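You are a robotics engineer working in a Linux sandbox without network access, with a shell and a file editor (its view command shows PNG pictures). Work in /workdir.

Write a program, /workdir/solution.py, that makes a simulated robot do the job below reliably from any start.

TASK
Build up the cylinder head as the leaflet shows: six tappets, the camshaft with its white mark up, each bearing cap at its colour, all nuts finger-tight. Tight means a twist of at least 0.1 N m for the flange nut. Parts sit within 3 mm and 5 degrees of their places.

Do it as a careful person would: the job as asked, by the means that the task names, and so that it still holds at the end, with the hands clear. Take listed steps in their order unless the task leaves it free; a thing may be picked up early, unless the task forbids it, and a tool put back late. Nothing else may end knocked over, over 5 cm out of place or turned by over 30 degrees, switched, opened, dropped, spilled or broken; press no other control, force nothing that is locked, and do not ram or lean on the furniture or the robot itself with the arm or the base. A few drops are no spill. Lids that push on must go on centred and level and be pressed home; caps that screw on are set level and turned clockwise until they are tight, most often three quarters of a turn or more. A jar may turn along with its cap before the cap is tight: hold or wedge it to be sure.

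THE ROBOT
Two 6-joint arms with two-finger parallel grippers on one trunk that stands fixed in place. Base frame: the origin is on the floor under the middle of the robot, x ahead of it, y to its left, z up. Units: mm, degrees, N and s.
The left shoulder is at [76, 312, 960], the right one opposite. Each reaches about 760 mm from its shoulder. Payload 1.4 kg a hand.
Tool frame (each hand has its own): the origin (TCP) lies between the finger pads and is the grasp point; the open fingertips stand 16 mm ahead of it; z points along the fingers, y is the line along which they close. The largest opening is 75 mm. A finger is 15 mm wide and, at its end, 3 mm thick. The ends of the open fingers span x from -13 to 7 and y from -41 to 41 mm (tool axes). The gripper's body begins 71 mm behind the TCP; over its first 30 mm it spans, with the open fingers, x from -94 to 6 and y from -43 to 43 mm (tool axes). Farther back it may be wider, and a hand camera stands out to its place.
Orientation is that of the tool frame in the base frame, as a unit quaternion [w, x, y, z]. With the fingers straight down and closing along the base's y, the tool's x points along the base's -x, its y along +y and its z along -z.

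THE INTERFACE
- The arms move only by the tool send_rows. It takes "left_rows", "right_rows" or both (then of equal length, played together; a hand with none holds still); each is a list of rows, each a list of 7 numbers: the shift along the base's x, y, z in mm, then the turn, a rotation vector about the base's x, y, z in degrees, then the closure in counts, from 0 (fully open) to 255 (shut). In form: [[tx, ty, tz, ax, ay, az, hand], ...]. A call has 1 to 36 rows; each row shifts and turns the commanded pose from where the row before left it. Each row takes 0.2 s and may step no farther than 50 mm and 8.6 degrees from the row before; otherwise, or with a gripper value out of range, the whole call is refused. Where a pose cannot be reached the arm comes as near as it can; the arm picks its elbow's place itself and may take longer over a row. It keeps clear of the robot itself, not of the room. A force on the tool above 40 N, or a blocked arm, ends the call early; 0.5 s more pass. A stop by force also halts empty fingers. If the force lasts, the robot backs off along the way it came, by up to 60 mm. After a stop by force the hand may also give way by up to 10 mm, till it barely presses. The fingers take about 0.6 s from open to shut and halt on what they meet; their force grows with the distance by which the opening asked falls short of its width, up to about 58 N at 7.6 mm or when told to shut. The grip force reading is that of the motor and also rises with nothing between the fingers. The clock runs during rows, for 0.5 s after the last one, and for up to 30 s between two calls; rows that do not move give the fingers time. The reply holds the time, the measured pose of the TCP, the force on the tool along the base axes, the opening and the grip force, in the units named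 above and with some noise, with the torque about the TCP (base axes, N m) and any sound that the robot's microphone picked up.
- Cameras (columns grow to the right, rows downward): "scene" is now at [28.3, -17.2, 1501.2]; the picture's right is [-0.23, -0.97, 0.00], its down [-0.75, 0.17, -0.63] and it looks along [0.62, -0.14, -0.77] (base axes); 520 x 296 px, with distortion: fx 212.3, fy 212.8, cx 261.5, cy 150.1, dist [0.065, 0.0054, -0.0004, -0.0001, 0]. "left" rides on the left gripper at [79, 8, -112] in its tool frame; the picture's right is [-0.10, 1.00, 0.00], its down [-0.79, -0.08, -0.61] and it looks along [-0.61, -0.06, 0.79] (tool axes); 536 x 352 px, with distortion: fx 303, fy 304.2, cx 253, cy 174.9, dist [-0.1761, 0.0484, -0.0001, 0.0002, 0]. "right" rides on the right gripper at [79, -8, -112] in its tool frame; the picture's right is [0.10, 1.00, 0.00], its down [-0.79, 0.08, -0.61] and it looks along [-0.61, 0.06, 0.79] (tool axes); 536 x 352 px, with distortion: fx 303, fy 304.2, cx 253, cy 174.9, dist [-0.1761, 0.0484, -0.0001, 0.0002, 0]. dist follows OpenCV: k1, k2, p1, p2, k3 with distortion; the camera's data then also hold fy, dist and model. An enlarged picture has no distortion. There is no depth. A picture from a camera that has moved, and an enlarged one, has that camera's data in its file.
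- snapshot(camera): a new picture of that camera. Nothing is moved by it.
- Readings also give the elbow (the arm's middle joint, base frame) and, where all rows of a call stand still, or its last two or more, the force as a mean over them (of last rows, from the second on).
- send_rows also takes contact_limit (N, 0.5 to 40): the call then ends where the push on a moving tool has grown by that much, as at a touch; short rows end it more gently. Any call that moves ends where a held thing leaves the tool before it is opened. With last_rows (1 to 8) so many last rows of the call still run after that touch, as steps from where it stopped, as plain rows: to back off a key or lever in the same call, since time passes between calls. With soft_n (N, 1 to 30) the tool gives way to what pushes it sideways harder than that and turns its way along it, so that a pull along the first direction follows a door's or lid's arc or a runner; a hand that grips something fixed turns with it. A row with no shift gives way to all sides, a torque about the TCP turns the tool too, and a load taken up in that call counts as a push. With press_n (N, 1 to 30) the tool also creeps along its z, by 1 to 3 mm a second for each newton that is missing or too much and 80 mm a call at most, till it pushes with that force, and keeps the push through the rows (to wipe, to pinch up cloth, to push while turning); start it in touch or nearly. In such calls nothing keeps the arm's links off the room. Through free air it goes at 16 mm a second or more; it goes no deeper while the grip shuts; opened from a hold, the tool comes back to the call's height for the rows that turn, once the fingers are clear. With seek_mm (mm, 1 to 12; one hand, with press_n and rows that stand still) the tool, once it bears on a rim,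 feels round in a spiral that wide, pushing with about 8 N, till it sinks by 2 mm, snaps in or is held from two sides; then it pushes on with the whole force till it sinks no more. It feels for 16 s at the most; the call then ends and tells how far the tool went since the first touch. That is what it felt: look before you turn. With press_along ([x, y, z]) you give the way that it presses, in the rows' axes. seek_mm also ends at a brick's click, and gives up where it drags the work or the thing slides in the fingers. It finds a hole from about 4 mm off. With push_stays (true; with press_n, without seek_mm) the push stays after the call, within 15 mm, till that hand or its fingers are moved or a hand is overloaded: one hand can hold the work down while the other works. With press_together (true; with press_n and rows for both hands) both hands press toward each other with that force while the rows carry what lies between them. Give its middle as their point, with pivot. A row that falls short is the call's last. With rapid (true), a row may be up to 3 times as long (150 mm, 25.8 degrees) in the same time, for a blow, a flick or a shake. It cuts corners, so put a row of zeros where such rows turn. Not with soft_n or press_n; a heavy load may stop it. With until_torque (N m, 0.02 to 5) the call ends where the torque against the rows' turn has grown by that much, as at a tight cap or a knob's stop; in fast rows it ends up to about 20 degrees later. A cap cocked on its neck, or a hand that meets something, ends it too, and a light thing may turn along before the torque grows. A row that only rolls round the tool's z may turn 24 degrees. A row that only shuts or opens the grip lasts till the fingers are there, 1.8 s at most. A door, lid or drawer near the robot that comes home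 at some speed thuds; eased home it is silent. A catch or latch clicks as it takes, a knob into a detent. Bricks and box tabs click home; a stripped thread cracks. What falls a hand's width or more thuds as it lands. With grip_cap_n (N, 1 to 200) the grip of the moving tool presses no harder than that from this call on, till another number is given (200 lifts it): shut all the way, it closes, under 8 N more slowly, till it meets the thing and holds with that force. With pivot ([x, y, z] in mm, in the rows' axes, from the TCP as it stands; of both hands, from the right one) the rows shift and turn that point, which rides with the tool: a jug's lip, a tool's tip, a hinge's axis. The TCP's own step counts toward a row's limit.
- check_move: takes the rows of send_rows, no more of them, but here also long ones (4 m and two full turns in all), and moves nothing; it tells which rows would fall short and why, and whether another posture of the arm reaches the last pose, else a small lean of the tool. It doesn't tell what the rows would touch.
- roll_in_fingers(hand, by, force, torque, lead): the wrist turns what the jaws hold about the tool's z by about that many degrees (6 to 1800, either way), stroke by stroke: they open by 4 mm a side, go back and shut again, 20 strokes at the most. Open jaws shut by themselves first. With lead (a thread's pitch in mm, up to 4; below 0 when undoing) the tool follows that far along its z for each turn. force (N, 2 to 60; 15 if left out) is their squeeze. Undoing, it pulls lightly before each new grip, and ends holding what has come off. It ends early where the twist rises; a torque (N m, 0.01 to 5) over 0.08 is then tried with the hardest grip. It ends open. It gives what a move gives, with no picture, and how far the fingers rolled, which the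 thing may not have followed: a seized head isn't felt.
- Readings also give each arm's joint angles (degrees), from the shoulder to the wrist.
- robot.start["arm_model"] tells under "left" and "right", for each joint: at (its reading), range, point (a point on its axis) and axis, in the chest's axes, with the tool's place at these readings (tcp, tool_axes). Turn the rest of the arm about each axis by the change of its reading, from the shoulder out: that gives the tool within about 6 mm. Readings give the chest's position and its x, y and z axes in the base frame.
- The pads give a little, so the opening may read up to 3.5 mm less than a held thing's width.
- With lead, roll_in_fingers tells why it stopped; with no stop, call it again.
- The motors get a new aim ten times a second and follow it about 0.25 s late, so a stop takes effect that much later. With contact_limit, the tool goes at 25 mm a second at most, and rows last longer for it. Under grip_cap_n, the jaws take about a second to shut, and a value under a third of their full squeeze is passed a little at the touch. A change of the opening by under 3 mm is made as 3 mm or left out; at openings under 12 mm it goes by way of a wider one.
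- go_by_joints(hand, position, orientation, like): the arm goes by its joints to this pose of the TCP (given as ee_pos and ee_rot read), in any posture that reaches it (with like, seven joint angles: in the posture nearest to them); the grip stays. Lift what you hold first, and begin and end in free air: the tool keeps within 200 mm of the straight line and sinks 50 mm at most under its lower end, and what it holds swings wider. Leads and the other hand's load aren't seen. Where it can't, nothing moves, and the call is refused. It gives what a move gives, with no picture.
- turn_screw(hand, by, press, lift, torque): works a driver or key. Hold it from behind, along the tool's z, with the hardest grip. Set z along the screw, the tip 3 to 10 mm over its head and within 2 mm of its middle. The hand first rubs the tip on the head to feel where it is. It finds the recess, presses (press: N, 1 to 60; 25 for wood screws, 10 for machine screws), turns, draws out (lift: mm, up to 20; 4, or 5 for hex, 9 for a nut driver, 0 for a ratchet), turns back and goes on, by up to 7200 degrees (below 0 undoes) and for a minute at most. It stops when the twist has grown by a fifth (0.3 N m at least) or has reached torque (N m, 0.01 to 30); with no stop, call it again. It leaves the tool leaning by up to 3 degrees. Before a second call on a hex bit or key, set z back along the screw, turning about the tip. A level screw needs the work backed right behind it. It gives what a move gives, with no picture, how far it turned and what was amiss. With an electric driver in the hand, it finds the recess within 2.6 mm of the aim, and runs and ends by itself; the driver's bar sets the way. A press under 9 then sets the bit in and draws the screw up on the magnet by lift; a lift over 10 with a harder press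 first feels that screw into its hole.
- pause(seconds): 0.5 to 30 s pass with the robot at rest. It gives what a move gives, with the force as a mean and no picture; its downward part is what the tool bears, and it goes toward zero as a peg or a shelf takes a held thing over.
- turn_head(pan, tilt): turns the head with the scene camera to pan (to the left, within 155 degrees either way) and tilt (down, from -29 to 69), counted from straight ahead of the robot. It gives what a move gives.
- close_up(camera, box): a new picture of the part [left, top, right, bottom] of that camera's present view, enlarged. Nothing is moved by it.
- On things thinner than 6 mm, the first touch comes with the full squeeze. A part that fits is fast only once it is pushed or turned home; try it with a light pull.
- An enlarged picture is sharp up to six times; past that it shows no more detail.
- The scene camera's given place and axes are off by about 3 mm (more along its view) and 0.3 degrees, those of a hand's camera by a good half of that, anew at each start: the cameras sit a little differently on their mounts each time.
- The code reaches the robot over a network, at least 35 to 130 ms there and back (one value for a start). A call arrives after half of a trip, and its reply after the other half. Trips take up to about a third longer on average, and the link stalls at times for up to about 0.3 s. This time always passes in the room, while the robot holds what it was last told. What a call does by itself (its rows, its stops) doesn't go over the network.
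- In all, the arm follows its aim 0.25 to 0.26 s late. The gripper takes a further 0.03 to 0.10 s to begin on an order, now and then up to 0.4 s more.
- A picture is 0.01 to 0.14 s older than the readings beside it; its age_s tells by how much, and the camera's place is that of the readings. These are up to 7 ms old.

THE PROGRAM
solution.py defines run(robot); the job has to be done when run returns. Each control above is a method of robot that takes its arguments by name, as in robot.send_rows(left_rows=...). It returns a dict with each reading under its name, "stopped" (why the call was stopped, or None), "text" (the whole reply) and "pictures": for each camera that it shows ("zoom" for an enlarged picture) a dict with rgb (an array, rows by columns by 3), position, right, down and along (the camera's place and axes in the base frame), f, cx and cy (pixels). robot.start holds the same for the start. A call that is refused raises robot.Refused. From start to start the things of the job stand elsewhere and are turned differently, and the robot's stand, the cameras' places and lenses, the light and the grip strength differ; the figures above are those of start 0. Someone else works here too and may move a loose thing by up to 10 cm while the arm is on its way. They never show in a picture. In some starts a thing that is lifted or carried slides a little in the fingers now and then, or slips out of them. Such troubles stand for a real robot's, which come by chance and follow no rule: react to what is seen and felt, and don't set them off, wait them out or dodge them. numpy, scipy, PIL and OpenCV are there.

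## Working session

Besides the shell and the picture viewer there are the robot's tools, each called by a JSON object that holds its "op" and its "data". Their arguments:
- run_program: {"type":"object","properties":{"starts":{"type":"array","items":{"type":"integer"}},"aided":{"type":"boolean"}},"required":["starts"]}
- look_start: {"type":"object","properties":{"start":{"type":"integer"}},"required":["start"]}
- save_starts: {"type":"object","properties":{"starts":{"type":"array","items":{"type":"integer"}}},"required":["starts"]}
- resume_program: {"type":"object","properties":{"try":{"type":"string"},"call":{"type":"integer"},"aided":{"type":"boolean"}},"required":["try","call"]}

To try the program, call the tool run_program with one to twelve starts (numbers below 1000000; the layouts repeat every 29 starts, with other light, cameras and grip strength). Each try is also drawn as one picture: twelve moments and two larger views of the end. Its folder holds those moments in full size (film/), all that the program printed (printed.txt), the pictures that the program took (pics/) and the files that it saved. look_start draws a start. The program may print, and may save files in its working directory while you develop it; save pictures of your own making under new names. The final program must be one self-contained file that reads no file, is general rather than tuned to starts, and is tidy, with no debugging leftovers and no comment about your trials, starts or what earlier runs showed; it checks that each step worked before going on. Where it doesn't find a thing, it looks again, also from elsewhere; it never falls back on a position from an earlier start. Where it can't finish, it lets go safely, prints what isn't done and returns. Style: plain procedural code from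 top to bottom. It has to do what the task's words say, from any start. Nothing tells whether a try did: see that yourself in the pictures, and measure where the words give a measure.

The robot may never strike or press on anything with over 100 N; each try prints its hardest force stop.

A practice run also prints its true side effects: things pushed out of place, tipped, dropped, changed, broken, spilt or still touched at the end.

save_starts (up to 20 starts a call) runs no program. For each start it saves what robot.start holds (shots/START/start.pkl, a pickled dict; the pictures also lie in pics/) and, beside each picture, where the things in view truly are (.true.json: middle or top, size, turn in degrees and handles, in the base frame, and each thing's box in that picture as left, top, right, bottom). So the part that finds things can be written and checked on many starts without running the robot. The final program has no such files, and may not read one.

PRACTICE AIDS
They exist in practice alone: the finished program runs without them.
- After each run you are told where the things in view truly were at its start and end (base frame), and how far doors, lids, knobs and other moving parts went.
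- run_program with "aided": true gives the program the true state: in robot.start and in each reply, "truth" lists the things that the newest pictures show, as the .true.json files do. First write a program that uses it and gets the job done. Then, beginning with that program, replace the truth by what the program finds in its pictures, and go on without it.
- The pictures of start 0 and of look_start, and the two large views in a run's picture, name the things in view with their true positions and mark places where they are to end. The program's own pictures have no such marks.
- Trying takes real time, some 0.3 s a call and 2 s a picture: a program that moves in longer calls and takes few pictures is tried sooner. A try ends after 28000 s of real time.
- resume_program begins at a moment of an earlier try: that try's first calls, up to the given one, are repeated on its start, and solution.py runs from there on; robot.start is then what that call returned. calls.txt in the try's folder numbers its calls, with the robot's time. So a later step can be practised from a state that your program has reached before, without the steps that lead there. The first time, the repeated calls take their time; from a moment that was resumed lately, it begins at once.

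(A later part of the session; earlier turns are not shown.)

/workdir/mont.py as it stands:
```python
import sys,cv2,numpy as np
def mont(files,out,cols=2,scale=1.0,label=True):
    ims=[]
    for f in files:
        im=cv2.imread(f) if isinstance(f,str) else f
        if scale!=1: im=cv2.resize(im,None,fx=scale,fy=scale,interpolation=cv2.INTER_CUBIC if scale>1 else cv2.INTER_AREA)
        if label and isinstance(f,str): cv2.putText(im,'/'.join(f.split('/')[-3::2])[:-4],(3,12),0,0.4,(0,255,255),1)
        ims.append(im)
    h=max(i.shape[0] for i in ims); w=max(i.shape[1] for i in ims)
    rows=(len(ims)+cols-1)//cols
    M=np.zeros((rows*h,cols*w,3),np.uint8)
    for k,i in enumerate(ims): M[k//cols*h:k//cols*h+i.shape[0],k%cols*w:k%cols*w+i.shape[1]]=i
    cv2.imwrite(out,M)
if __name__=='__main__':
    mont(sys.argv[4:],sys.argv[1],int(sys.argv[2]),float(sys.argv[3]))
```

```bash
cd /workdir && cat src/6_plan.py
```

```text
# ---------------------------------------------------------------- keeping clear

def block(a, b, spacing):
    """Points on the faces of the box with these opposite corners."""
    grid = np.stack(np.meshgrid(*[np.linspace(p, q, int(abs(p - q) / spacing) + 2) for p, q in zip(a, b)], indexing='ij'), -1)
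    on_face = np.ones(grid.shape[:3], bool)
    on_face[1:-1, 1:-1, 1:-1] = False
    return grid[on_face]


def finger_points(gap, spacing):
    """Points round the sections of both fingers."""
    rows = []
    for z in np.r_[np.arange(15, -20, -spacing), np.arange(-20, -71, -2 * spacing)]:
        back, front, thick = (np.interp(-z, [-section[0] for section in FINGER], [section[k] for section in FINGER]) for k in (1, 2, 3))
        ring = np.array([(back, 0, z), (back, thick, z), (front, thick, z), (front, 0, z), (back, 0, z)]) + (0, gap / 2, 0)
        step = spacing * (1 if z > -20 else 2)
        for a, b, apart in zip(ring, ring[1:], (5, step, 5, 2 * step)):
            rows.append(np.linspace(a, b, int(np.linalg.norm(b - a) / apart) + 1, endpoint=False))
    return np.vstack(rows + [row * (1, -1, 1) for row in rows])


BODY = np.vstack([block((-94, -43, -101), (6, 43, -71), 14), block((-84, -40, -205), (-4, 40, -101), 25)])
CAMERA = np.vstack([block((0, -5, -140), (75, 5, -120), 7.6),
                    apply(shift(79, 0, -112) @ spin(1, -37.6), block((-12.5, -12.5, -25), (12.5, 12.5, 0), 6.3))])


def obstacles(without=None):
    """Everything that stands about, as pairs of a pose and a solid."""
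    things = [(np.eye(4), HEAD_SOLIDS)] + list(world['fixtures'].values())
    things += [bulk(part) for part in world['parts'] if part is not without and part['state'] != 'held']
    return [(T, solid) for T, solids in things for solid in solids]


def clearance(points, around, thinnest=0):
    """For each set of points, its least distance (up to 30 mm) from the obstacles.

    These count as `thinnest` in radius at least, so that none slips between the points."""
    points = points.astype(np.float32)
    room = np.full(len(points), 30, np.float32)
    low, high = points.min(0), points.max(0)
    for T, (x, y, a, b, radius, bottom, top) in around:
        centre, radius = apply(T, (x, y, top)).astype(np.float32), max(radius, thinnest - max(a, b))
        extent = np.abs(T[:2, :2]) @ (a, b) + radius + 30
        near = (low[:, 2] < centre[2] + 30) & (low[:, :2] < centre[:2] + extent).all(1) & (high[:, :2] > centre[:2] - extent).all(1)
        if near.any():
            local = points[:, near] - centre
            flat = np.maximum(np.abs(local[..., :2] @ T[:2, :2].astype(np.float32)) - np.float32((a, b)), 0)
            room = np.minimum(room, np.maximum(np.hypot(flat[..., 0], flat[..., 1]) - radius, local[..., 2]).min(1))
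    return room


def hand_room(hand, poses, gap, around, spacing):
    """Clearance of the hand at these tool poses. The fingertips may come near the table."""
    bodies = ((apply(poses, BODY), 10), (apply(poses @ spin(2, 5.8 * HANDS[hand]), CAMERA), 0))
    room = np.min([np.minimum(clearance(body, around, thinnest), body[..., 2].min(1) - TABLE) for body, thinnest in bodies], 0) - 3
    fingers = apply(poses[room > 0], finger_points(gap, spacing))
    if len(fingers):
        room[room > 0] = np.min([room[room > 0], clearance(fingers, around), 8 * (fingers[..., 2].min(1) - TABLE)], 0)
    return room


def rising(hand, q, stride=20):
    """Postures ever higher than q: straight up while the arm is long enough, then by the shoulder."""
    path = [q]
    for _ in range(12):
        up = joints_for(hand, shift(0, 0, stride) @ tool_pose(hand, path[-1]))
        path.append(up if joint_room(up) > 3 and elbow(hand, up) > LOW[2] + 10 else path[-1] - (0, stride / 8, 0, 0, 0, 0))
    return path


def over(hand, T, height):
    """The posture that high over the tool pose T."""
    q = joints_for(hand, T)
    if joint_room(q) < 1:
        raise Trouble('the %s arm cannot reach that far' % hand)
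    return rising(hand, q, height / 4)[4]


def lift(hand, height=32):
    follow(hand, rising(hand, arms[hand]['q'], height / 4)[1:5], free=False)


def travel(hand, goal, gap=None):
    """Goes to a posture by the lowest way that is well clear of everything.

    An arm that ends nearly stretched swings, so it comes to rest some way over its goal first."""
    arm, around, stretched = arms[hand], obstacles(), elbow(hand, goal) < 45
    descent = rising(hand, goal, 10)[:4 * stretched + 1]
    up, down = rising(hand, arm['q']), rising(hand, descent[-1])
    best = (-np.inf,)
    for a, b in sorted(itertools.product((0, 1, 2, 4, 6, 9, 12), repeat=2), key=sum):
        poses = tool_pose(hand, np.linspace(up[a], down[b], int(np.abs(up[a] - down[b]).max() / 2.5) + 2))
        room = hand_room(hand, poses, max(arm['gap'], gap or 0), around, 8).min()
        if arm['part']:
            load = apply(poses @ arm['held'], np.vstack(hulls(arm['part']['kind'])))
            room = min(room, clearance(load, around).min(), load[..., 2].min() - TABLE)
        best = max(best, (room, a, b))
        if room > 20:
            break
    room, a, b = best
    if room < 3:
        raise Trouble('the %s hand has no clear way' % hand)
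    if a:
        follow(hand, up[1:a + 1], rest=0)
    slowing = [up[a] + share * (down[b] - up[a]) for share in (0.85, 0.93, 0.98) if np.abs(down[b] - up[a]).max() > 12]
    follow(hand, slowing + down[b::-1], gap)
    calm(hand)
    if stretched:
        follow(hand, descent[-2::-1])


# ---------------------------------------------------------------- choosing grips

def pinch(lowest, tilt, turn=0):
    """Tool pose that puts the fingertips over a point, their lowest corner at this height."""
    t = np.radians(tilt)
    return shift(0, 0, lowest + 5.6 * (np.cos(t) + abs(np.sin(t)))) @ reach(turn, tilt) @ shift(-0.3, 0, -9.4)


TILTS = (-20, -10, 0, 10, 20, 30, 38, 45, 50, 55)
# How deep a part is guided into its place before it is let go, and what it costs to make do with less.
SINKS = {'tappet': ((7, 0), (4, 4), (1, 11)), 'nut': ((5, 0),), 'cap': ((22, 0), (14, 4)), 'camshaft': ((7, 0),)}


def shaft_holds(roll):
    """Tool poses at the camshaft's point of balance, this far round from its mark, with their costs."""
    return [(shift(0, 40, 0) @ spin(1, roll) @ pinch(-7, tilt, turn), abs(tilt - 20) / 12) for tilt in range(-10, 45, 10) for turn in (-90, 90)]


def grips(kind):
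    """Ways to hold a part: the tool's pose in its frame, how deep it is guided in, and a cost."""
    steep = {tilt: max(0, tilt - 30) ** 2 / 40 for tilt in TILTS}
    if kind == 'tappet':
        return [(pinch(lowest, tilt), sink, cost + abs(tilt - 10) / 25 + steep[tilt] / 4) for tilt in TILTS
                for lowest, (sink, cost) in zip((13, 16, 18), SINKS[kind])] + [
            (pinch(lowest, tilt) @ shift(0, 0, -2.5), 1, 19) for lowest, tilt in ((17.5, 58), (19, 60))]
    if kind == 'nut':
        return [(pinch(4, tilt), 5, abs(tilt - 10) / 8 + steep[tilt] / 2) for tilt in TILTS]
    if kind == 'cap':
        return [(shift(np.clip((tilt - 21) / 6, -4, 3), 0, 0) @ pinch(9, tilt), sink, cost + abs(tilt - 10) / 12 + steep[tilt])
                for tilt in TILTS for sink, cost in SINKS[kind]]
    return [(grip, 7, cost + abs(roll) / 12) for roll in range(-50, 51, 10) for grip, cost in shaft_holds(roll)]


def sag(hand, q, kg):
    """How far a load draws the hand down."""
    torques = gravity_torques(hand, q, 1) - gravity_torques(hand, q, 0)
    return kg * np.radians(torques ** 2 / STIFFNESS).sum(-1) / 0.00981


def pose_costs(hand, poses, gap, around, spacing, rise, kg=0):
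    """How awkward tool poses are, by the joints' and the hand's room; inf where they can't be had."""
    cost, q, raised = np.full(poses.shape[:-2], np.inf), joints_for(hand, poses), joints_for(hand, shift(0, 0, rise) @ poses)
    joints = np.minimum(joint_room(q), joint_room(raised) + 3)
    bend = np.minimum(elbow(hand, q), elbow(hand, raised))
    ok = (joints > 5) & (bend > LOW[2] + 3)
    if ok.any():
        room = hand_room(hand, poses[ok], gap, around, spacing)
        stretch = (45 / (bend[ok] - 14)) ** 4 + (sag(hand, q[ok], kg) / 25) ** 2
        cost[ok] = np.where(room > 0.5, 12 / np.maximum(room, 0.5), np.inf) + 40 / joints[ok] + stretch
    for other, failed in world['failures']:
        cost += 10 * (other == hand) * (np.linalg.norm((poses - failed) * (1, 1, 1, 0.015), axis=(-1, -2)) < 0.5)
    return cost


def attitudes(kind, task):
    """Turns under which a part may be taken, put down or fitted, with their costs."""
    if kind == 'camshaft':
        ways = [(0, 0, 0)]
    elif kind == 'cap':
        ways = [(end + askew, 0, abs(askew) / 4) for end in (0, 180) for askew in ((0, -15, 15, -30, 30) if task == 'take' else (0,))]
    else:
        rolls = (0, -4, 4) if (kind, task) == ('tappet', 'fit') else (0,)
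        ways = [(turn, roll, abs(roll) / 2) for turn in range(0, 360, 10) for roll in rolls]
    turn, roll, cost = np.array(ways, float).T
    return spin(2, turn) @ spin(0, roll), cost


def width_of(kind, grip):
    """How wide a part is between the fingers, and how wide they open to take it."""
    width, pads = KINDS[kind]['width'], apply(grip, PADS)
    play = KINDS[kind]['opening'] - width
    if kind == 'cap':
        width, play = (np.abs(grip[:3, 1]) @ (66, 12, 13.5), play) if abs(pads[0]) < 15 else (np.abs(grip[:3, 1]).sum() * 14 + 4, 15)
    if kind == 'tappet' and abs(pads[2] - 12) > 13.5:
        play = 11
    return width, min(OPEN, width + play)


def grip_costs(hand, part, T, task, ways):
    """For each way to hold a part at pose T, its least cost and the part's turn for that."""
    kg, (turns, extra) = KINDS[part['kind']]['kg'], attitudes(part['kind'], task)
    turned = shift(T[:3, 3]) @ turns @ shift(-T[:3, 3]) @ T
    poses = np.array([shift(0, 0, -sink * (task == 'fit')) @ turned @ grip for grip, sink, _ in ways])
    width, opening = width_of(part['kind'], ways[0][0])
    if task == 'fit':
        cost = pose_costs(hand, poses, width, obstacles(part), 2, ways[0][1] + 12, kg) + extra + [[way[2]] for way in ways]
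    else:
        cost = pose_costs(hand, poses, opening, obstacles(part), 6, 25, kg) + extra
    return cost.min(1), inv(T) @ turned[cost.argmin(1)]


def free_spots(part):
    """Poses at which a part could wait on the table, the handiest first."""
    grid = [(x, y, 0) for x in range(270, 560, 45) for y in range(-440, 441, 55)]
    grid = apply(world['base'], sorted(grid, key=lambda spot: np.hypot(spot[0] - 370, 0.6 * spot[1]))) * (1, 1, 0) + (0, 0, TABLE)
    turns = {'cap': range(0, 180, 45), 'camshaft': range(0, 360, 30)}.get(part['kind'], [0])
    outline = arc((0, 0, 0), 35 if part['kind'] == 'cap' else 15, 8)[:, :3]
    around, spots = obstacles(part), []
    if part['kind'] == 'camshaft':
        outline = block((-10, -122, 0), (10, 149, 0), 15)
        spots.append(world['fixtures']['cradle'][0] @ shift(0, 0, 35) @ inv(SHAFT_ON_TABLE))
    for spot in grid[grid[:, 0] > FRONT_EDGE + 55]:
        poses = shift(spot) @ spin(2, turns)
        points = apply(poses, outline)
        spots += list(poses[(clearance(points, around) > 25) & (points[..., 0].min(1) > FRONT_EDGE + 20)])
    return spots[:14 * len(turns)]


def cheapest(plans):
    """A plan is a cost, a part, a hand, the part's turn in the grip, the grip, and spots on
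    the table where the part is to be put down for another grip, if there is need of that."""
    return min(plans, key=lambda plan: plan[0], default=(np.inf,))


def route(parts, mouth):
    """The easiest plan to bring one of the standing parts to the pose `mouth`."""
    ways = grips(parts[0]['kind'])
    fitting = {hand: 2 * grip_costs(hand, parts[0], mouth, 'fit', ways)[0] for hand in HANDS}
    taking = [(part, hand, *grip_costs(hand, part, part['pose'], 'take', ways)) for part in parts for hand in HANDS]
    taking = [(part, hand, costs + 6 * misses_at(part['kind'], part['pose']), turns) for part, hand, costs, turns in taking]
    plans = [((costs + fitting[hand])[k], part, hand, turns[k], ways[k][0], [])
             for part, hand, costs, turns in taking for k in [(costs + fitting[hand]).argmin()]]
    least, spots = min(costs.min() for costs in fitting.values()), free_spots(parts[0])
    for spot in spots if cheapest(plans)[0] > least + 12 and parts[0]['kind'] != 'camshaft' else ():
        there = {hand: grip_costs(hand, parts[0], spot, 'put', ways)[0] for hand in HANDS}
        onward = 4 + min((there[hand] + fitting[hand]).min() for hand in HANDS)
        plans += [((costs + there[hand])[k] + onward + 8 * part.get('moves', 0), part, hand, turns[k], ways[k][0], [spot] + spots)
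                  for part, hand, costs, turns in taking for k in [(costs + there[hand]).argmin()]]
    if spots and cheapest(plans)[0] > least + 30:
        cost, part, *rest = rescue(parts)
        plans.append((cost + least + 22 + 8 * part.get('moves', 0), part, *rest))
    return cheapest(plans)


# A fallen part is set upright by taking it with the hand tilted one way and letting it go with the hand tilted the other.
# The camshaft is rolled in the same way, in the sense in which its far lobes need not climb over their noses.
TIPS = np.arange(-40, 56, 5)


def still_to_do(kind, T):
    """The cost of what is left to do to a part that is let go in pose T."""
    if kind == 'camshaft':
        roll = np.degrees(np.arctan2(-T[..., 2, 0], T[..., 2, 2]))
        return np.abs((45 - roll) % 360 - 45) / 2 + 8 * (1 - T[..., 1, 1])
    return np.interp(lean(T), (0, 35, 60, 90, 120, 180), (0, 10, 45, 40, 55, 80)) + 60 * np.abs(T[..., 2, 0]) * (kind == 'cap')


def holds_on(kind, T):
    """Where a part at pose T may be pinched: the point and the hand's azimuth. An upright cap can be had by either post too."""
    at = apply(T, (0, 0, 3)) if kind == 'nut' else middle(kind, T)
    if kind in ROUND:
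        on_end = not 30 < lean(T) < 150
        return [(at, bearing(T[:2, 0 if on_end else 2]) + turn) for turn in range(0, 360, 5 if on_end else 15 if kind == 'nut' else 90)]
    posts = [(apply(T, (x, 0, 9)), heading(T) + turn + askew) for x, turn in ((-26, 0), (26, 180)) for askew in range(-36, 37, 12)]
    return [(at, heading(T) + turn) for turn in range(0, 360, 90)] + posts * bool(lean(T) < 12)


def any_grip(hand, part, T):
    """The grip from which a part, lying at pose T, is best set upright, after its cost."""
    kind, around, floor = part['kind'], obstacles(part), floor_of(part['kind'], T)
    if kind == 'camshaft':
        ways, costs = zip(*[(grip, cost + still_to_do(kind, spin(1, np.array((-30, 0, 30)) - roll)).min())
                            for roll in range(0, 360, 10) for grip, cost in shaft_holds(roll)])
        costs = pose_costs(hand, T @ np.array(ways), KINDS[kind]['opening'], around, 6, 25, KINDS[kind]['kg']) + costs
        return costs.min(), ways[costs.argmin()]
    tips, options = np.radians(TIPS), []
    camera_clear = np.minimum(TABLE + 2.8 * (TIPS - 52), apply(T, hull(kind))[:, 2].max() - 6)
    for least in (1.5, 20) if kind == 'tappet' and not 30 < lean(T) < 150 else (1.5,):
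        for at, azimuth in holds_on(kind, T):
            lowest = np.maximum(np.maximum(floor + least, camera_clear), at[2] - 5.6 * (np.cos(tips) + np.abs(np.sin(tips))))
            poses = shift(*at[:2], 0) @ spin(2, azimuth) @ np.array([pinch(low, tilt) for low, tilt in zip(lowest, TIPS)])
            ways = inv(T) @ poses
            x, y, z = ways[:, :3, 1].T
            askew = {'tappet': 30 * z, 'cap': 20 * x * y, 'nut': 60 * z * np.hypot(x, y)}[kind]
            costs = pose_costs(hand, poses, width_of(kind, ways[0])[1], around, 4, 25) + least + np.abs(askew)
            costs += still_to_do(kind, reach(0, TIPS[1:-2, None]) @ inv(ways)).min(0)
            options.append((costs.min(), ways[costs.argmin()]))
        if np.isfinite(cheapest(options)[0]):
            break
    return cheapest(options)


def rescue(parts):
    """The easiest plan to take one of the parts in any way, and leave it on a free spot as nearly upright as can be."""
    return cheapest([(cost, part, hand, np.eye(4), grip, free_spots(part)) for part in parts for hand in HANDS
                     for cost, grip in [any_grip(hand, part, part['pose'])]])


def laid(kind, held, tilt):
    """The pose of a held part when the hand, at this tilt, lowers it onto a level face at the origin."""
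    T = reach(0, tilt) @ held
    lowest = min(floor_of(kind, T), -pinch(1, tilt)[2, 3])
    return shift(*-middle(kind, T)[:2], -lowest) @ T


def landing(hand, spots):
    """The best pose in which to let the held part go, on the first spot if that is handy; else where it was taken."""
    part, held = arms[hand]['part'], arms[hand]['held']
    kind, options = part['kind'], []
    if kind == 'camshaft':
        lies = SHAFT_ON_TABLE @ spin(1, np.arange(0, 360, 10))
    else:
        lies = np.array([np.eye(4)] + [laid(kind, held, tilt) for tilt in TIPS])
    for rank, spot in enumerate(spots):
        poses = spot @ attitudes(kind, 'put')[0][:, None] @ lies
        costs = pose_costs(hand, shift(0, 0, 2) @ poses @ inv(held), width_of(kind, inv(held))[1], obstacles(), 6, 25, KINDS[kind]['kg'])
        costs += still_to_do(kind, poses) + 2 * (lean(lies) > 0) + 6 * (rank > 0)
        options += [(row.min(), T[row.argmin()]) for row, T in zip(costs, poses) if np.isfinite(row.min())]
        if kind != 'camshaft' and any(cost < 12 for cost, _ in options):
            break
    options.sort(key=lambda option: option[0])
    if kind == 'camshaft':
        options = [(cost + min(route([dict(part, pose=T)], shift(0, 0, KINDS[kind]['mouth']))[0], 300), T) for cost, T in options[:24]]
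    elif options and lean(options[0][1]) > 40:
        options = [(cost + min(min(any_grip(other, part, T)[0] for other in HANDS), 200), T) for cost, T in options[:150:3]]
    return min(options, key=lambda option: option[0], default=(0, part['pose']))[1]


def raking(part):
    """The easiest way to draw a part nearer with shut fingertips over its far edge: the cost, the hand, its pose, and the shift."""
    outline, around, options = apply(part['pose'], hull(part['kind'])), obstacles(part), []
    top, (T, solids) = shift(*middle(part['kind'], part['pose'])[:2], outline[:, 2].max()), bulk(part)
    beyond, tilt, roll = np.array(list(itertools.product((8, 5, 2), range(30, 71, 5), (0, -45, 45, -70, 70, -90, 90)))).T
    for hand, veer in itertools.product(HANDS, (0, -25, 25, -50, 50)):
        outward = spin(2, bearing(top[:3, 3], apply(world['base'], (60, 300 * HANDS[hand], 0))))
        edge = (clearance(apply(top @ outward, [[(x, 0, -2)] for x in range(50)]), [(T, solid) for solid in solids]) > 0).argmax()
        poses = top @ outward @ np.array([shift(edge + x, 0, 0) for x in beyond]) @ reach(0, tilt) @ shift(-4, 0, -15) @ spin(2, roll)
        way = apply(outward @ spin(2, veer), (-70, 0, 0))
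        room = clearance(outline + np.linspace(way / 4, way, 4)[:, None], around).min()
        costs = sum(pose_costs(hand, shift(share * way) @ poses, 0, around, 6, 25) for share in (0, 0.5, 1))
        costs += tilt / 5 + 60 / beyond + abs(veer) / 5 + (60 / room if room > 1 else np.inf)
        options.append((costs.min(), hand, poses[costs.argmin()], way))
    return cheapest(options)


def vantage(spot):
    """The hand and posture from which a camera best looks past the head at a spot on the table."""
    ways = np.array([shift(*spot, TABLE) @ reach(azimuth, tilt) @ shift(-np.array(ahead)) for azimuth in range(-90, 91, 15)
                     for tilt in range(-20, 41, 10) for ahead in ((-40, 0, 190), (-15, 0, 140), (-90, 0, 190))])
    options = []
    for hand in HANDS:
        eyes = (ways @ arms[hand]['mount'])[:, :3, 3]
        hidden = [behind_head((*spot, TABLE - 25), eye) for eye in eyes]
        costs = 3 * pose_costs(hand, ways, OPEN, obstacles(), 8, 20) + np.linalg.norm(eyes[:, :2] - spot, axis=1) / 30 + 50 * np.array(hidden)
        options.append((costs.min(), hand, joints_for(hand, ways[costs.argmin()])))
    cost, hand, q = min(options, key=lambda option: option[0])
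    return (hand, q) if cost < 50 else (None, None)
```

```bash
cd /workdir && cat dv.py tmp/v.py hooks.py exp_0.py; ls tmp | head -100
```

```text
import sys; sys.path.insert(0,'/workdir')
import lib; from lib import *
import json,pickle,glob
from mont import mont
np.set_printoptions(precision=2,suppress=True,linewidth=200)
def finish(v):
    v['rgb']=np.asarray(v['rgb'],'f4')/255; v['smooth']=cv2.GaussianBlur(np.sqrt(v['rgb']),(0,0),.7); H,W=v['rgb'].shape[:2]
    v['barred']=np.unpackbits(v['barred'])[:H*W].reshape(H,W) if 'barred' in v else np.zeros((H,W),'u1'); return v
def oldview(f):
    j=json.load(open(f+'.json')); return finish(dict(camera='scene',f=j['f'],centre=np.array([j['cx'],j['cy']]),rgb=cv2.imread(f+'.png')[:,:,::-1],pose=camera_in_base(j)))
def myview(f): return finish(pickle.load(open(f,'rb')))
def draw(v,items=(),sc=1.5,text=None,crop=None):
    im=cv2.resize((v['rgb'][:,:,::-1]*255).astype('u1'),None,fx=sc,fy=sc,interpolation=cv2.INTER_CUBIC); pts=[]
    for k,(model,T) in enumerate(items):
        uv=outline_in(v,model,T)[1] if callable(model) else project(v,apply(T,model)); pts.append(uv)
        for u in uv: cv2.circle(im,tuple(np.clip((u+.5)*sc*16-8,-1e6,1e6).astype(int)),14,[(0,255,0),(255,0,255),(0,0,255),(255,255,0)][k%4],-1,cv2.LINE_AA,4)
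    if crop: im=cv2.getRectSubPix(im,crop,tuple(((pts[0].max(0)+pts[0].min(0))/2*sc).astype(float)))
    if v['camera']!='scene': im=im[::-1,::-1].copy()
    if text is not None: cv2.putText(im,str(text),(4,16),0,.5,(0,255,255),1)
    return im
def truths(s):
    T={}
    for c in ['scene','left','right']:
        for t in json.load(open(f'/workdir/shots/{s%29}/pics/000_{c}.true.json'))['things']: T[(t['name'],tuple(t['centre']))]=t
    return list(T.values())
def bundle(items,make,g,doubt,stages=((2.5,1.5),(1.5,1),(1,),(1,),(1,)),reg=.05,fixed=()):
    """items: list of [views,start,T]; make(g,item)->model. Refines the params g."""
    keys=[k for k in g if k not in fixed]
    for blurs in stages:
        N=np.eye(len(keys))*reg; rhs=np.zeros(len(keys)); sups=[]
        for it in items:
            model=make(g,it); it[2],cov,sup=fit(it[0],model,it[1],doubt,it[2],blurs); T=it[2]; sups.append(sup); A=[];B=[];b=[];blur=blurs[-1]
            for v in it[0]:
                M=inv(v['pose'])@T; eye=inv(M)[:3,3]; E=model(eye); pts,uv,n=outline_in(v,model,T)
                if len(pts)<4: continue
                idx=np.abs(E[None,:,:3]-pts[:,None]).sum(2).argmin(1); dP=[]
                for k in keys:
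                    E2=make({**g,k:g[k]+1e-4},it)(eye); dP.append((E2[idx,:3]-pts)/1e-4 if len(E2)==len(E) else 0*pts)
                off,w=edges_near(v,uv,n,int(2*blur+1.5)); vo=w*np.exp(-.5*(off/blur)**2); r=off[np.arange(len(off)),vo.argmax(1)]; sw=np.sqrt(vo.max(1))[:,None]/blur
                seen=apply(M,pts); sl=np.c_[n,-(n*seen[:,:2]).sum(1)/seen[:,2]]*v['f']/seen[:,2:]@M[:3,:3]
                A.append(np.c_[sl,np.radians(np.cross(pts,sl))]*sw); B.append(np.einsum('kij,ij->ik',np.clip(dP,-50,50),sl)*sw); b.append(r*sw[:,0])
            if not A: continue
            L=np.linalg.cholesky(inv(doubt)).T
            A=np.vstack(A+[L]);B=np.vstack(B+[np.zeros((6,len(keys)))]);b=np.concatenate(b+[-L@six(inv(it[1])@T)]); Q=np.linalg.qr(A)[0]; B=B-Q@(Q.T@B); N+=B.T@B; rhs+=B.T@b
        for k,x in zip(keys,np.linalg.solve(N,rhs)): g[k]+=x
    print({k:round(float(x),2) for k,x in g.items()},'support',np.round(sups,2))
    return g
world.update(parts=[],fixtures={},misses=[],failures=[])
def view7(n):
    v=pickle.load(open('/workdir/runs/007_start16/my/%03d.pkl'%n,'rb'))
    return finish(dict(camera=v['cam'],f=v['f'],centre=np.array([v['cx'],v['cy']]),rgb=v['rgb'],pose=camera_in_base(v),n=n))
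from dv import *
import sys
run=glob.glob('runs/%s*'%sys.argv[1])[0]; ns=[int(a) for a in sys.argv[3:]]; cols=int(sys.argv[2])
have=sorted(int(f[-8:-4]) for f in glob.glob(run+'/my/*.pkl'))
ns=[min(have,key=lambda k:abs(k-n)) for n in ns]
mont([draw(myview(run+"/my/%04d.pkl"%n),(),min(1.3,3/cols),n) for n in ns],'tmp/a.png',cols)


# ======== development hooks
import os, pickle, time
np.set_printoptions(precision=2, suppress=True, linewidth=200)
class Logged:
    def __init__(s, r): s.r = r; s.start = r.start; s.Refused = r.Refused; s.n = 0; s.last = r.start; s.f = open('log.txt', 'w'); s.t0 = time.time()
    def __getattr__(s, name):
        def call(**k):
            r = getattr(s.r, name)(**k); s.n += 1
            if 'left_ee_pos' in r: s.last = r
            s.reply = r
            brief = {a: (len(b) if a.endswith('rows') and not a.startswith('last') else b) for a, b in k.items()}
            hs = [h for h in HANDS if h + '_rows' in k or k.get('hand') == h]
            extra = [l for l in r['text'].split('\n') if not l.startswith(('time', 'left', 'right', 'chest', 'head'))]
            print(s.n, name, brief, 't', r.get('time'), *[(r.get(h + '_ee_pos'), r.get(h + '_wrist_force'), r.get(h + '_torque'), r.get(h + '_finger_gap'), r.get(h + '_grip_force'), [round(x) for x in r.get(h + '_joint angles', [])]) for h in hs], extra if name != 'close_up' else '', file=s.f, flush=True)
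            return r
        return call
def say(*a):
    r = world['robot']; print('[%d]' % r.n, *a, file=r.f, flush=True); print('[%d]' % r.n, *a, file=open('say.txt', 'a'))
_take = take
def take(camera, around=None, width=None):
    v = _take(camera, around, width); v['n'] = world['robot'].n
    os.makedirs('my', exist_ok=True)
    pickle.dump(dict({a: b for a, b in v.items() if a not in ('smooth', 'rgb', 'barred')}, rgb=(v['rgb'] * 255 + .5).astype('u1'), barred=np.packbits(v['barred']), tag=world.get('tag'), read=camera_in_base(world['robot'].reply['pictures']['zoom']), q=arms.get(camera, {}).get('q'), fitted=list(world.get('fitted', []))), open('my/%04d.pkl' % v['n'], 'wb'))
    return v
def traced(name, show):
    f = globals()[name]
    def g(*a, **k):
        world['tag'] = name; t0 = time.process_time(); r = f(*a, **k); say(name, *show(r, *a), *['cpu %.0f' % (time.process_time() - t0)] * (time.process_time() - t0 > 3)); return r
    globals()[name] = g
def hp(h):
    if not arms[h]['part']: return tool_pose(h)[:3, 3]
    T = held_pose(h); return six(T @ spin(2, -heading(T) if arms[h]['part']['kind'] in ROUND else -180 * (abs(heading(T)) > 90)))
def tilt_of(T): return round(np.degrees(np.arctan2(-T[2, 0], -T[2, 2])))
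def lead_now(h): return np.linalg.norm((forward(h, arms[h]['aim']) - forward(h, arms[h]['read']))[:3, 3])
_find = find
def find(*a, **k):
    r = _find(*a, **k); world['support'] = r[2]; return r
traced('look_at', lambda r, h, p, w: (r, round(world['support'], 2), middle(p['kind'], p['pose']), 'lean', round(lean(p['pose']))))
traced('lie_of', lambda r, k, v, at, w: (k, v['n'], np.round(at), round(r[1], 2), r[0] is not None and round(lean(r[0]))))
traced('find_fallen', lambda r, n, g: (n, len(g), [(round(float(x[0]), 3), x[1].round().tolist()) for x in sorted(g, key=lambda x: -x[0])[:4]], [middle(p['kind'], p['pose']).round() for p in world['parts'][-1:]]))
traced('landing', lambda r, h, s: (r[:3, 3], 'lean', round(lean(r)), 'tilt', tilt_of(spin(2, -heading(tool_for(h, r) @ spin(1, 180))) @ tool_for(h, r))))
traced('look_at_work', lambda r, h, *a: (round(r, 2), hp(h)))
traced('look_at_load', lambda r, h, *a: (round(r, 2), arms[h]['held'][:3, 3]))
traced('settle', lambda r, h, *a: (round(r, 2), hp(h)))
traced('land', lambda r, h, *a: (hp(h), arms[h]['aim'] - arms[h]['q']))
traced('work_in', lambda r, h, *a: (hp(h), arms[h]['aim'] - arms[h]['q']))
traced('set_fingers', lambda r, h, *a: (r,))
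traced('pick', lambda r, h, *a: (r and six(inv(arms[h]['held'])),))
traced('align', lambda r, *a: (r,))
traced('let_go', lambda r, h, *a: ())
traced('put_down', lambda r, h, *a: ())
traced('press_home', lambda r, p, f: (f,))
traced('nut_height', lambda r, *a: (round(r, 1),))
traced('find_fingers', lambda r, h: (r, six(arms[h]['mount'])))
traced('find_head', lambda r: (six(inv(world['base'])),))
traced('newly_at', lambda r, *a: (None if r is None else six(r['pose']),))
traced('vantage', lambda r, s: (s, r[0], r[0] and six(tool_pose(*r))))
traced('recognise', lambda r, *a: ({k: [p['pose'][:2, 3].round().astype(int).tolist() for p in world['parts'] if p['kind'] == k and p['state'] == 'loose'] for k in KINDS}, 'leaflet' in world['fixtures'] and six(world['fixtures']['leaflet'][0])[[0, 1, 5]].round()))
def show_plan(r, ps, m=np.eye(4)):
    if r[0] == np.inf: return ('none',)
    c, *r = r
    G = r[0]['pose'] @ r[2] @ r[3]; az = np.degrees(np.arctan2(-G[0, 1], G[1, 1]))
    return ('=====', r[0]['name'], r[0]['pose'][:2, 3].round(), *['lean %d' % lean(r[0]['pose'])] * (not stands(r[0])), '->', m[:2, 3], r[1], 'az', round(az), 'tilt', tilt_of(spin(2, -az) @ G), 'via', r[4][0][:2, 3].round() if r[4] else None, 'cost %.0f' % c)
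traced('route', show_plan)
_rescue = rescue
def rescue(ps):
    r = _rescue(ps)
    if ps: say('route', *show_plan(r, ps), 'RESCUE')
    return r
traced('attitude_for', lambda r, h, m: ('az', round(heading(r[0])), 'sink', r[1]))
traced('stroke_for', lambda r, p: ('=====', r[0], tilt_of(r[1]), int(r[2]), int(r[3])))
_nudge = nudge
def nudge(h, change):
    q = arms[h]['q']; _nudge(h, change); say('nudge', change, arms[h]['q'] - q)
_send = send
def send(h, commands, **k):
    heavy = arms[h]['load'] > HEAVY
    try: _send(h, commands, **k)
    finally:
        if heavy: say('lead', round(np.linalg.norm((forward(h, commands[-1][0]) - forward(h, arms[h]['read']))[:3, 3])), commands[-1][0] - arms[h]['read'])
_print = print
def print(*a, **k):
    if 'file' not in k: say('TROUBLE', *a)
    _print(*a, **k)
_wake = wake
def wake(robot): _wake(Logged(robot))
_install = install
def install(name, place):
    os.makedirs('states', exist_ok=True); n = world['robot'].n
    pickle.dump(({k: v for k, v in world.items() if k not in ('robot', 'first views')}, arms), open('states/%04d.pkl' % n, 'wb')); say('STEP', name, place, world['robot'].last.get('time'))
    _install(name, place)
def load(robot, path):
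    w, a = pickle.load(open(path, 'rb')); world.update(w, robot=Logged(robot))
    for h in HANDS: arms[h].update(a[h], owed=np.zeros(6))
_sight = sight_head
def sight_head(h, views, within=0):
    e0, d0, t0 = arms[h]['errors'].copy(), arms[h]['doubt'].copy(), tool_pose(h)
    r = _sight(h, views, within); de = arms[h]['errors'] - e0
    say('sight', h, within, round(r, 2), step_between(t0, tool_pose(h)).round(1), 'chi', round(de @ inv(d0) @ de, 1), 'q', arms[h]['q'].round())
    return r
a.png
a.py
al.py
al2.py
all.py
b.png
b.py
b1.py
ba1.pkl
ba2.pkl
ba3.pkl
bg
cal.pkl
cal0.py
cal1.py
cal16.pkl
cal2.py
cal3.py
cal4.py
cam.py
camg.pkl
cs.py
det.py
dr.py
e.py
e1.py
e2.py
e3.py
e4.py
e5.py
ef.pkl
ef.py
ef2.py
far.py
far2.py
far3.py
feas.py
feas63.txt
g1.py
gb.py
h21.py
heads.pkl
hid.py
hid2.py
l.py
la.py
lf.pkl
lib58.py
lie.py
ls.py
m.png
m1.png
m2.png
mv.py
na.py
na2.py
na3.py
nd.py
nq.py
nut.png
nutfeas.py
o.txt
o0.png
o1
o1.png
o1.txt
o10.png
o11.png
o12.png
o13.png
o14.png
o15.png
o16.png
o17.png
o18.png
o19.png
o2
o2.png
o2.txt
o20.png
o21.png
o22.png
o23.png
o24.png
o25.png
o26.png
o27.png
o28.png
o3.png
o4.png
o5.png
o6.png
o66.txt
o7.png
o71.txt
o76.txt
o78.txt
o8.png
o9.png
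obs.py
```

```bash
cd /workdir && ./mk.sh && cat src/3_see.py | sed -n 1,211p
```

```text
# ---------------------------------------------------------------- pictures

def camera_in_base(picture):
    u, _, v = np.linalg.svd(np.stack([picture['right'], picture['down'], picture['along']], 1))
    T = shift(picture['position'])
    T[:3, :3] = u @ v
    return T


def pixels(view, points):
    """Image places of points given in the camera's frame."""
    return points[..., :2] / np.maximum(points[..., 2:], 1) * view['f'] + view['centre']


def project(view, points):
    return pixels(view, apply(inv(view['pose']), points))


def blot(view, points):
    """Bars the part of a view that the hull of these points covers."""
    hull = cv2.convexHull(np.clip(project(view, points), -9000, 9000).astype(np.int32))
    cv2.fillConvexPoly(view['barred'], hull, 1)


def take(camera, around=None, width=None):
    """An enlarged view, `width` mm wide, round a point; the whole view if none is given."""
    lens = world['lenses'][camera]
    rows, columns = lens['rgb'].shape[:2]
    box = [0, 0, columns, rows]
    if around is not None:
        at = apply(inv(world['scene'] if camera == 'scene' else camera_pose(camera)), around)
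        u, v = at[:2] / at[2] * np.polyval([lens['dist'][1], lens['dist'][0], 1], min(1, (at[:2] ** 2).sum() / at[2] ** 2))
        half = np.clip(width / 2 * lens['f'] / at[2], columns / 12, columns / 2) * np.array([1, rows / columns])
        middle = np.clip((lens['cx'] + lens['f'] * u, lens['cy'] + lens['f'] * v), half, (columns, rows) - half)
        box = [int(round(edge)) for edge in (*(middle - half), *(middle + half))]
    picture = world['robot'].close_up(camera=camera, box=box)['pictures']['zoom']
    rgb = np.asarray(picture['rgb'], np.float32) / 255
    view = dict(camera=camera, f=picture['f'], centre=np.array([picture['cx'], picture['cy']]),
                rgb=rgb, smooth=cv2.GaussianBlur(np.sqrt(rgb), (0, 0), 0.7), barred=np.zeros(rgb.shape[:2], np.uint8))
    if camera == 'scene':
        view['pose'] = world['scene'] = world['base'] @ camera_in_base(picture)
        return view
    view.update(pose=camera_pose(camera), tool=tool_pose(camera), gap=arms[camera]['gap'])
    for side, (a, b) in itertools.product((-1, 1), zip(FINGER, FINGER[1:])):
        blot(view, apply(view['tool'], [(x, side * (view['gap'] / 2 + y), z) for z, back, front, thick in (a, b)
                                        for x in (back - 1, front + 1) for y in (-0.7, thick + 1)]))
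    blot(view, apply(view['tool'], list(itertools.product((-80, 10), (-65, 65), (-54, -100)))))
    return view


# ---------------------------------------------------------------- fitting outlines
# A model is a function that gives, for an eye at some place in the thing's own frame,
# the points of the edges in sight and the direction of the edge at each.

def segment(a, b, n):
    a, b = np.array(a, float), np.array(b, float)
    return np.c_[a + (np.arange(n)[:, None] + 0.7) / (n + 0.4) * (b - a), np.tile((b - a) / np.linalg.norm(b - a), (n, 1))]


def polyline(corners, spacing):
    return np.vstack([segment(a, b, max(1, round(np.linalg.norm(np.subtract(a, b)) / spacing)))
                      for a, b in zip(corners, corners[1:])])


def rectangle(a, b, spacing):
    """The rectangle with these opposite corners, square to an axis."""
    axis = np.flatnonzero(np.not_equal(a, b))[0]
    c, d = list(a), list(b)
    c[axis], d[axis] = b[axis], a[axis]
    return polyline([a, c, b, d, a], spacing)


def arc(centre, radius, n, middle=0, span=360):
    a = np.radians(middle + span * ((np.arange(n) + 0.5) / n - 0.5))
    return np.c_[centre + radius * np.c_[np.cos(a), np.sin(a), 0 * a], -np.sin(a), np.cos(a), 0 * a]


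def bearing(eye, centre=(0, 0)):
    return np.degrees(np.arctan2(eye[1] - centre[1], eye[0] - centre[0]))


def flanks(centre, radius, low, high, eye, n):
    """The two outlines of an upright cylinder."""
    off = np.degrees(np.arccos(min(1, radius / np.hypot(*(eye[:2] - centre)))))
    feet = arc((*centre, 0), radius, 2, bearing(eye, centre), 4 * off)[:, :3]
    return np.vstack([segment(foot + (0, 0, low), foot + (0, 0, high), n) for foot in feet])


def moved(T, edges):
    return np.c_[apply(T, edges[:, :3]), edges[:, 3:] @ T[:3, :3].T]


def in_sight(edges, eye, boxes):
    """Leaves out the points that lie behind boxes, each given by two opposite corners."""
    boxes, points = np.array(boxes, float), edges[:, None, :3]
    ray = eye - points
    ray = np.where(np.abs(ray) < 1e-6, 1e-6, ray) / np.linalg.norm(ray, axis=2, keepdims=True)
    a = (np.minimum(boxes[:, :3], boxes[:, 3:]) + 0.3 - points) / ray
    b = (np.maximum(boxes[:, :3], boxes[:, 3:]) - 0.3 - points) / ray
    enter, leave = np.minimum(a, b).max(2), np.maximum(a, b).min(2)
    return edges[~((leave > np.maximum(enter, 0) + 0.5) & (leave > 2.5)).any(1)]


def past_disc(edges, eye, radius, low, high):
    """Leaves out the points that lie behind a disc round the z axis."""
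    at, ray = edges[:, :3], eye - edges[:, :3] + 1e-6
    enter, leave = np.sort(((low + 0.3, high - 0.3) - at[:, 2:]) / ray[:, 2:], 1).clip(0).T
    nearest = np.clip(-(at * ray)[:, :2].sum(1) / (ray[:, :2] ** 2).sum(1), enter, leave)
    return edges[(leave == 0) | (np.linalg.norm((at + nearest[:, None] * ray)[:, :2], axis=1) > radius - 0.3)]


def outline_in(view, model, T):
    """A model's points that a view shows, with their image places and edge normals."""
    to_camera = inv(view['pose']) @ T
    edges = model(inv(to_camera)[:3, 3])
    seen = moved(to_camera, edges)
    uv = pixels(view, seen[:, :3])
    along = pixels(view, seen[:, :3] + 0.1 * seen[:, 3:]) - uv
    length = np.linalg.norm(along, axis=1)
    size = np.array(view['barred'].shape[::-1])
    ok = (seen[:, 2] > 20) & (uv > 4).all(1) & (uv < size - 5).all(1) & (length * seen[:, 2] > 0.012 * view['f'])
    ok[ok] = view['barred'][uv[ok, 1].astype(int), uv[ok, 0].astype(int)] == 0
    return edges[ok, :3], uv[ok], along[ok, ::-1] * (-1, 1) / length[ok, None]


def sample(image, uv):
    uv = uv.astype(np.float32)
    return cv2.remap(image, uv[..., 0], uv[..., 1], cv2.INTER_LINEAR, borderMode=cv2.BORDER_REPLICATE)


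def edges_near(view, uv, normal, reach_px):
    """The four strongest edges across each point: their offsets and how much each counts."""
    offsets = np.arange(-reach_px - 1, reach_px + 1.01, 0.5)
    across = uv[:, None] + offsets[:, None] * normal[:, None]
    profile = sum(sample(view['smooth'], across + k * normal[:, None, ::-1] * (1, -1)) for k in (-1.5, 0, 1.5)) / 3
    slope = np.linalg.norm(profile[:, 2:] - profile[:, :-2], axis=2)
    a, b, c = slope[:, :-2], slope[:, 1:-1], slope[:, 2:]
    strength = np.where((b >= c) & (b > a) & (b > 0.01), b, 0)
    offsets = offsets[2:-2] + 0.25 * (a - c) / np.minimum(a - 2 * b + c, -1e-9)
    best = np.argsort(-strength, 1)[:, :4]
    strength = np.take_along_axis(strength, best, 1)
    return (np.where(strength > 0, np.take_along_axis(offsets, best, 1), 0),
            strength / (strength + 0.03) * np.sqrt(strength / (strength[:, :1] + 1e-9)))


def fit(views, model, start, doubt, T=None, blurs=(3, 1.7, 1), edge_error=0.0):
    """Draws a model onto the edges in the views, from pose T, held to `start` by `doubt`.

    Returns the pose, its covariance and the share of the outline that lies on edges."""
    T = start if T is None else T
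    prior, information, support = inv(doubt), inv(doubt), 0.0
    for blur in blurs:
        found = []
        for view in views:
            points, uv, normal = outline_in(view, model, T)
            if len(points) > 3:
                offsets, worth = edges_near(view, uv, normal, int(2 * blur + 1.5))
                found.append((view, points, normal, (uv * normal).sum(1)[:, None] + offsets, worth))
        if not found:
            return T, doubt, 0.0
        for _ in range(4):
            information, pull, weights = prior, -prior @ six(inv(start) @ T), []
            for view, points, normal, targets, worth in found:
                to_camera = inv(view['pose']) @ T
                seen = apply(to_camera, points)
                misses = targets - (pixels(view, seen) * normal).sum(1)[:, None]
                votes = worth * np.exp(-0.5 * (misses / blur) ** 2)
                miss, weight = misses[np.arange(len(votes)), votes.argmax(1)], votes.max(1)
                slope = np.c_[normal, -(normal * seen[:, :2]).sum(1) / seen[:, 2]] * view['f'] / seen[:, 2:] @ to_camera[:3, :3]
                J = np.c_[slope, np.radians(np.cross(points, slope))]
                sure = weight / (blur ** 2 + (edge_error * view['f'] / seen[:, 2]) ** 2)
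                information = information + J.T * sure @ J
                pull = pull + J.T @ (sure * miss)
                weights.append(weight)
            T = T @ pose(np.linalg.solve(information, pull))
        support = np.concatenate(weights).mean()
    return T, inv(information), support


def likely_places(view, model, T, within, count):
    """Slides a model's outline over a view by up to `within` mm; the best poses."""
    points, uv, normal = outline_in(view, model, T)
    if len(points) < 8:
        return []
    scale = view['f'] / np.median(apply(inv(view['pose']) @ T, points)[:, 2])
    stride = max(1.5, within * scale / 22)
    soft = cv2.GaussianBlur(view['smooth'], (0, 0), 0.7 * stride)
    grid = np.arange(-within * scale, within * scale + stride, stride)
    slides = np.stack(np.meshgrid(grid, grid), -1).reshape(-1, 2)
    thin = slice(None, None, len(points) // 200 + 1)
    at, across = uv[thin, None] + slides, stride * normal[thin, None]
    slope = np.linalg.norm(sample(soft, at + across) - sample(soft, at - across), axis=2)
    score = (slope / (slope + 0.05)).mean(0).reshape(len(grid), -1)
    peaks = np.flatnonzero(score == cv2.dilate(score, np.ones((3, 3))))
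    peaks = peaks[np.argsort(-score.flat[peaks])[:count]]
    return [shift(view['pose'][:3, :2] @ slides[k] / scale) @ T for k in peaks]


def find(views, model, start, doubt, within, variants=(np.eye(4),), count=3, blurs=(4, 2.5, 1.5, 1)):
    """Like fit, but searches first; `variants` are other attitudes to try."""
    tries = [T for variant in variants for T in likely_places(views[0], model, start @ variant, within, count)]
    fits = [fit(views, model, start, doubt, T, blurs) for T in tries]
    return max(fits, key=lambda result: result[2], default=(start, doubt, 0.0))


def spread(*deviations, about=np.eye(4)):
    """A covariance from deviations along and about the world's axes, for a thing at pose `about`."""
    A = np.kron(np.eye(2), about[:3, :3])
    return A.T @ np.diag(np.array(deviations, float) ** 2) @ A
```

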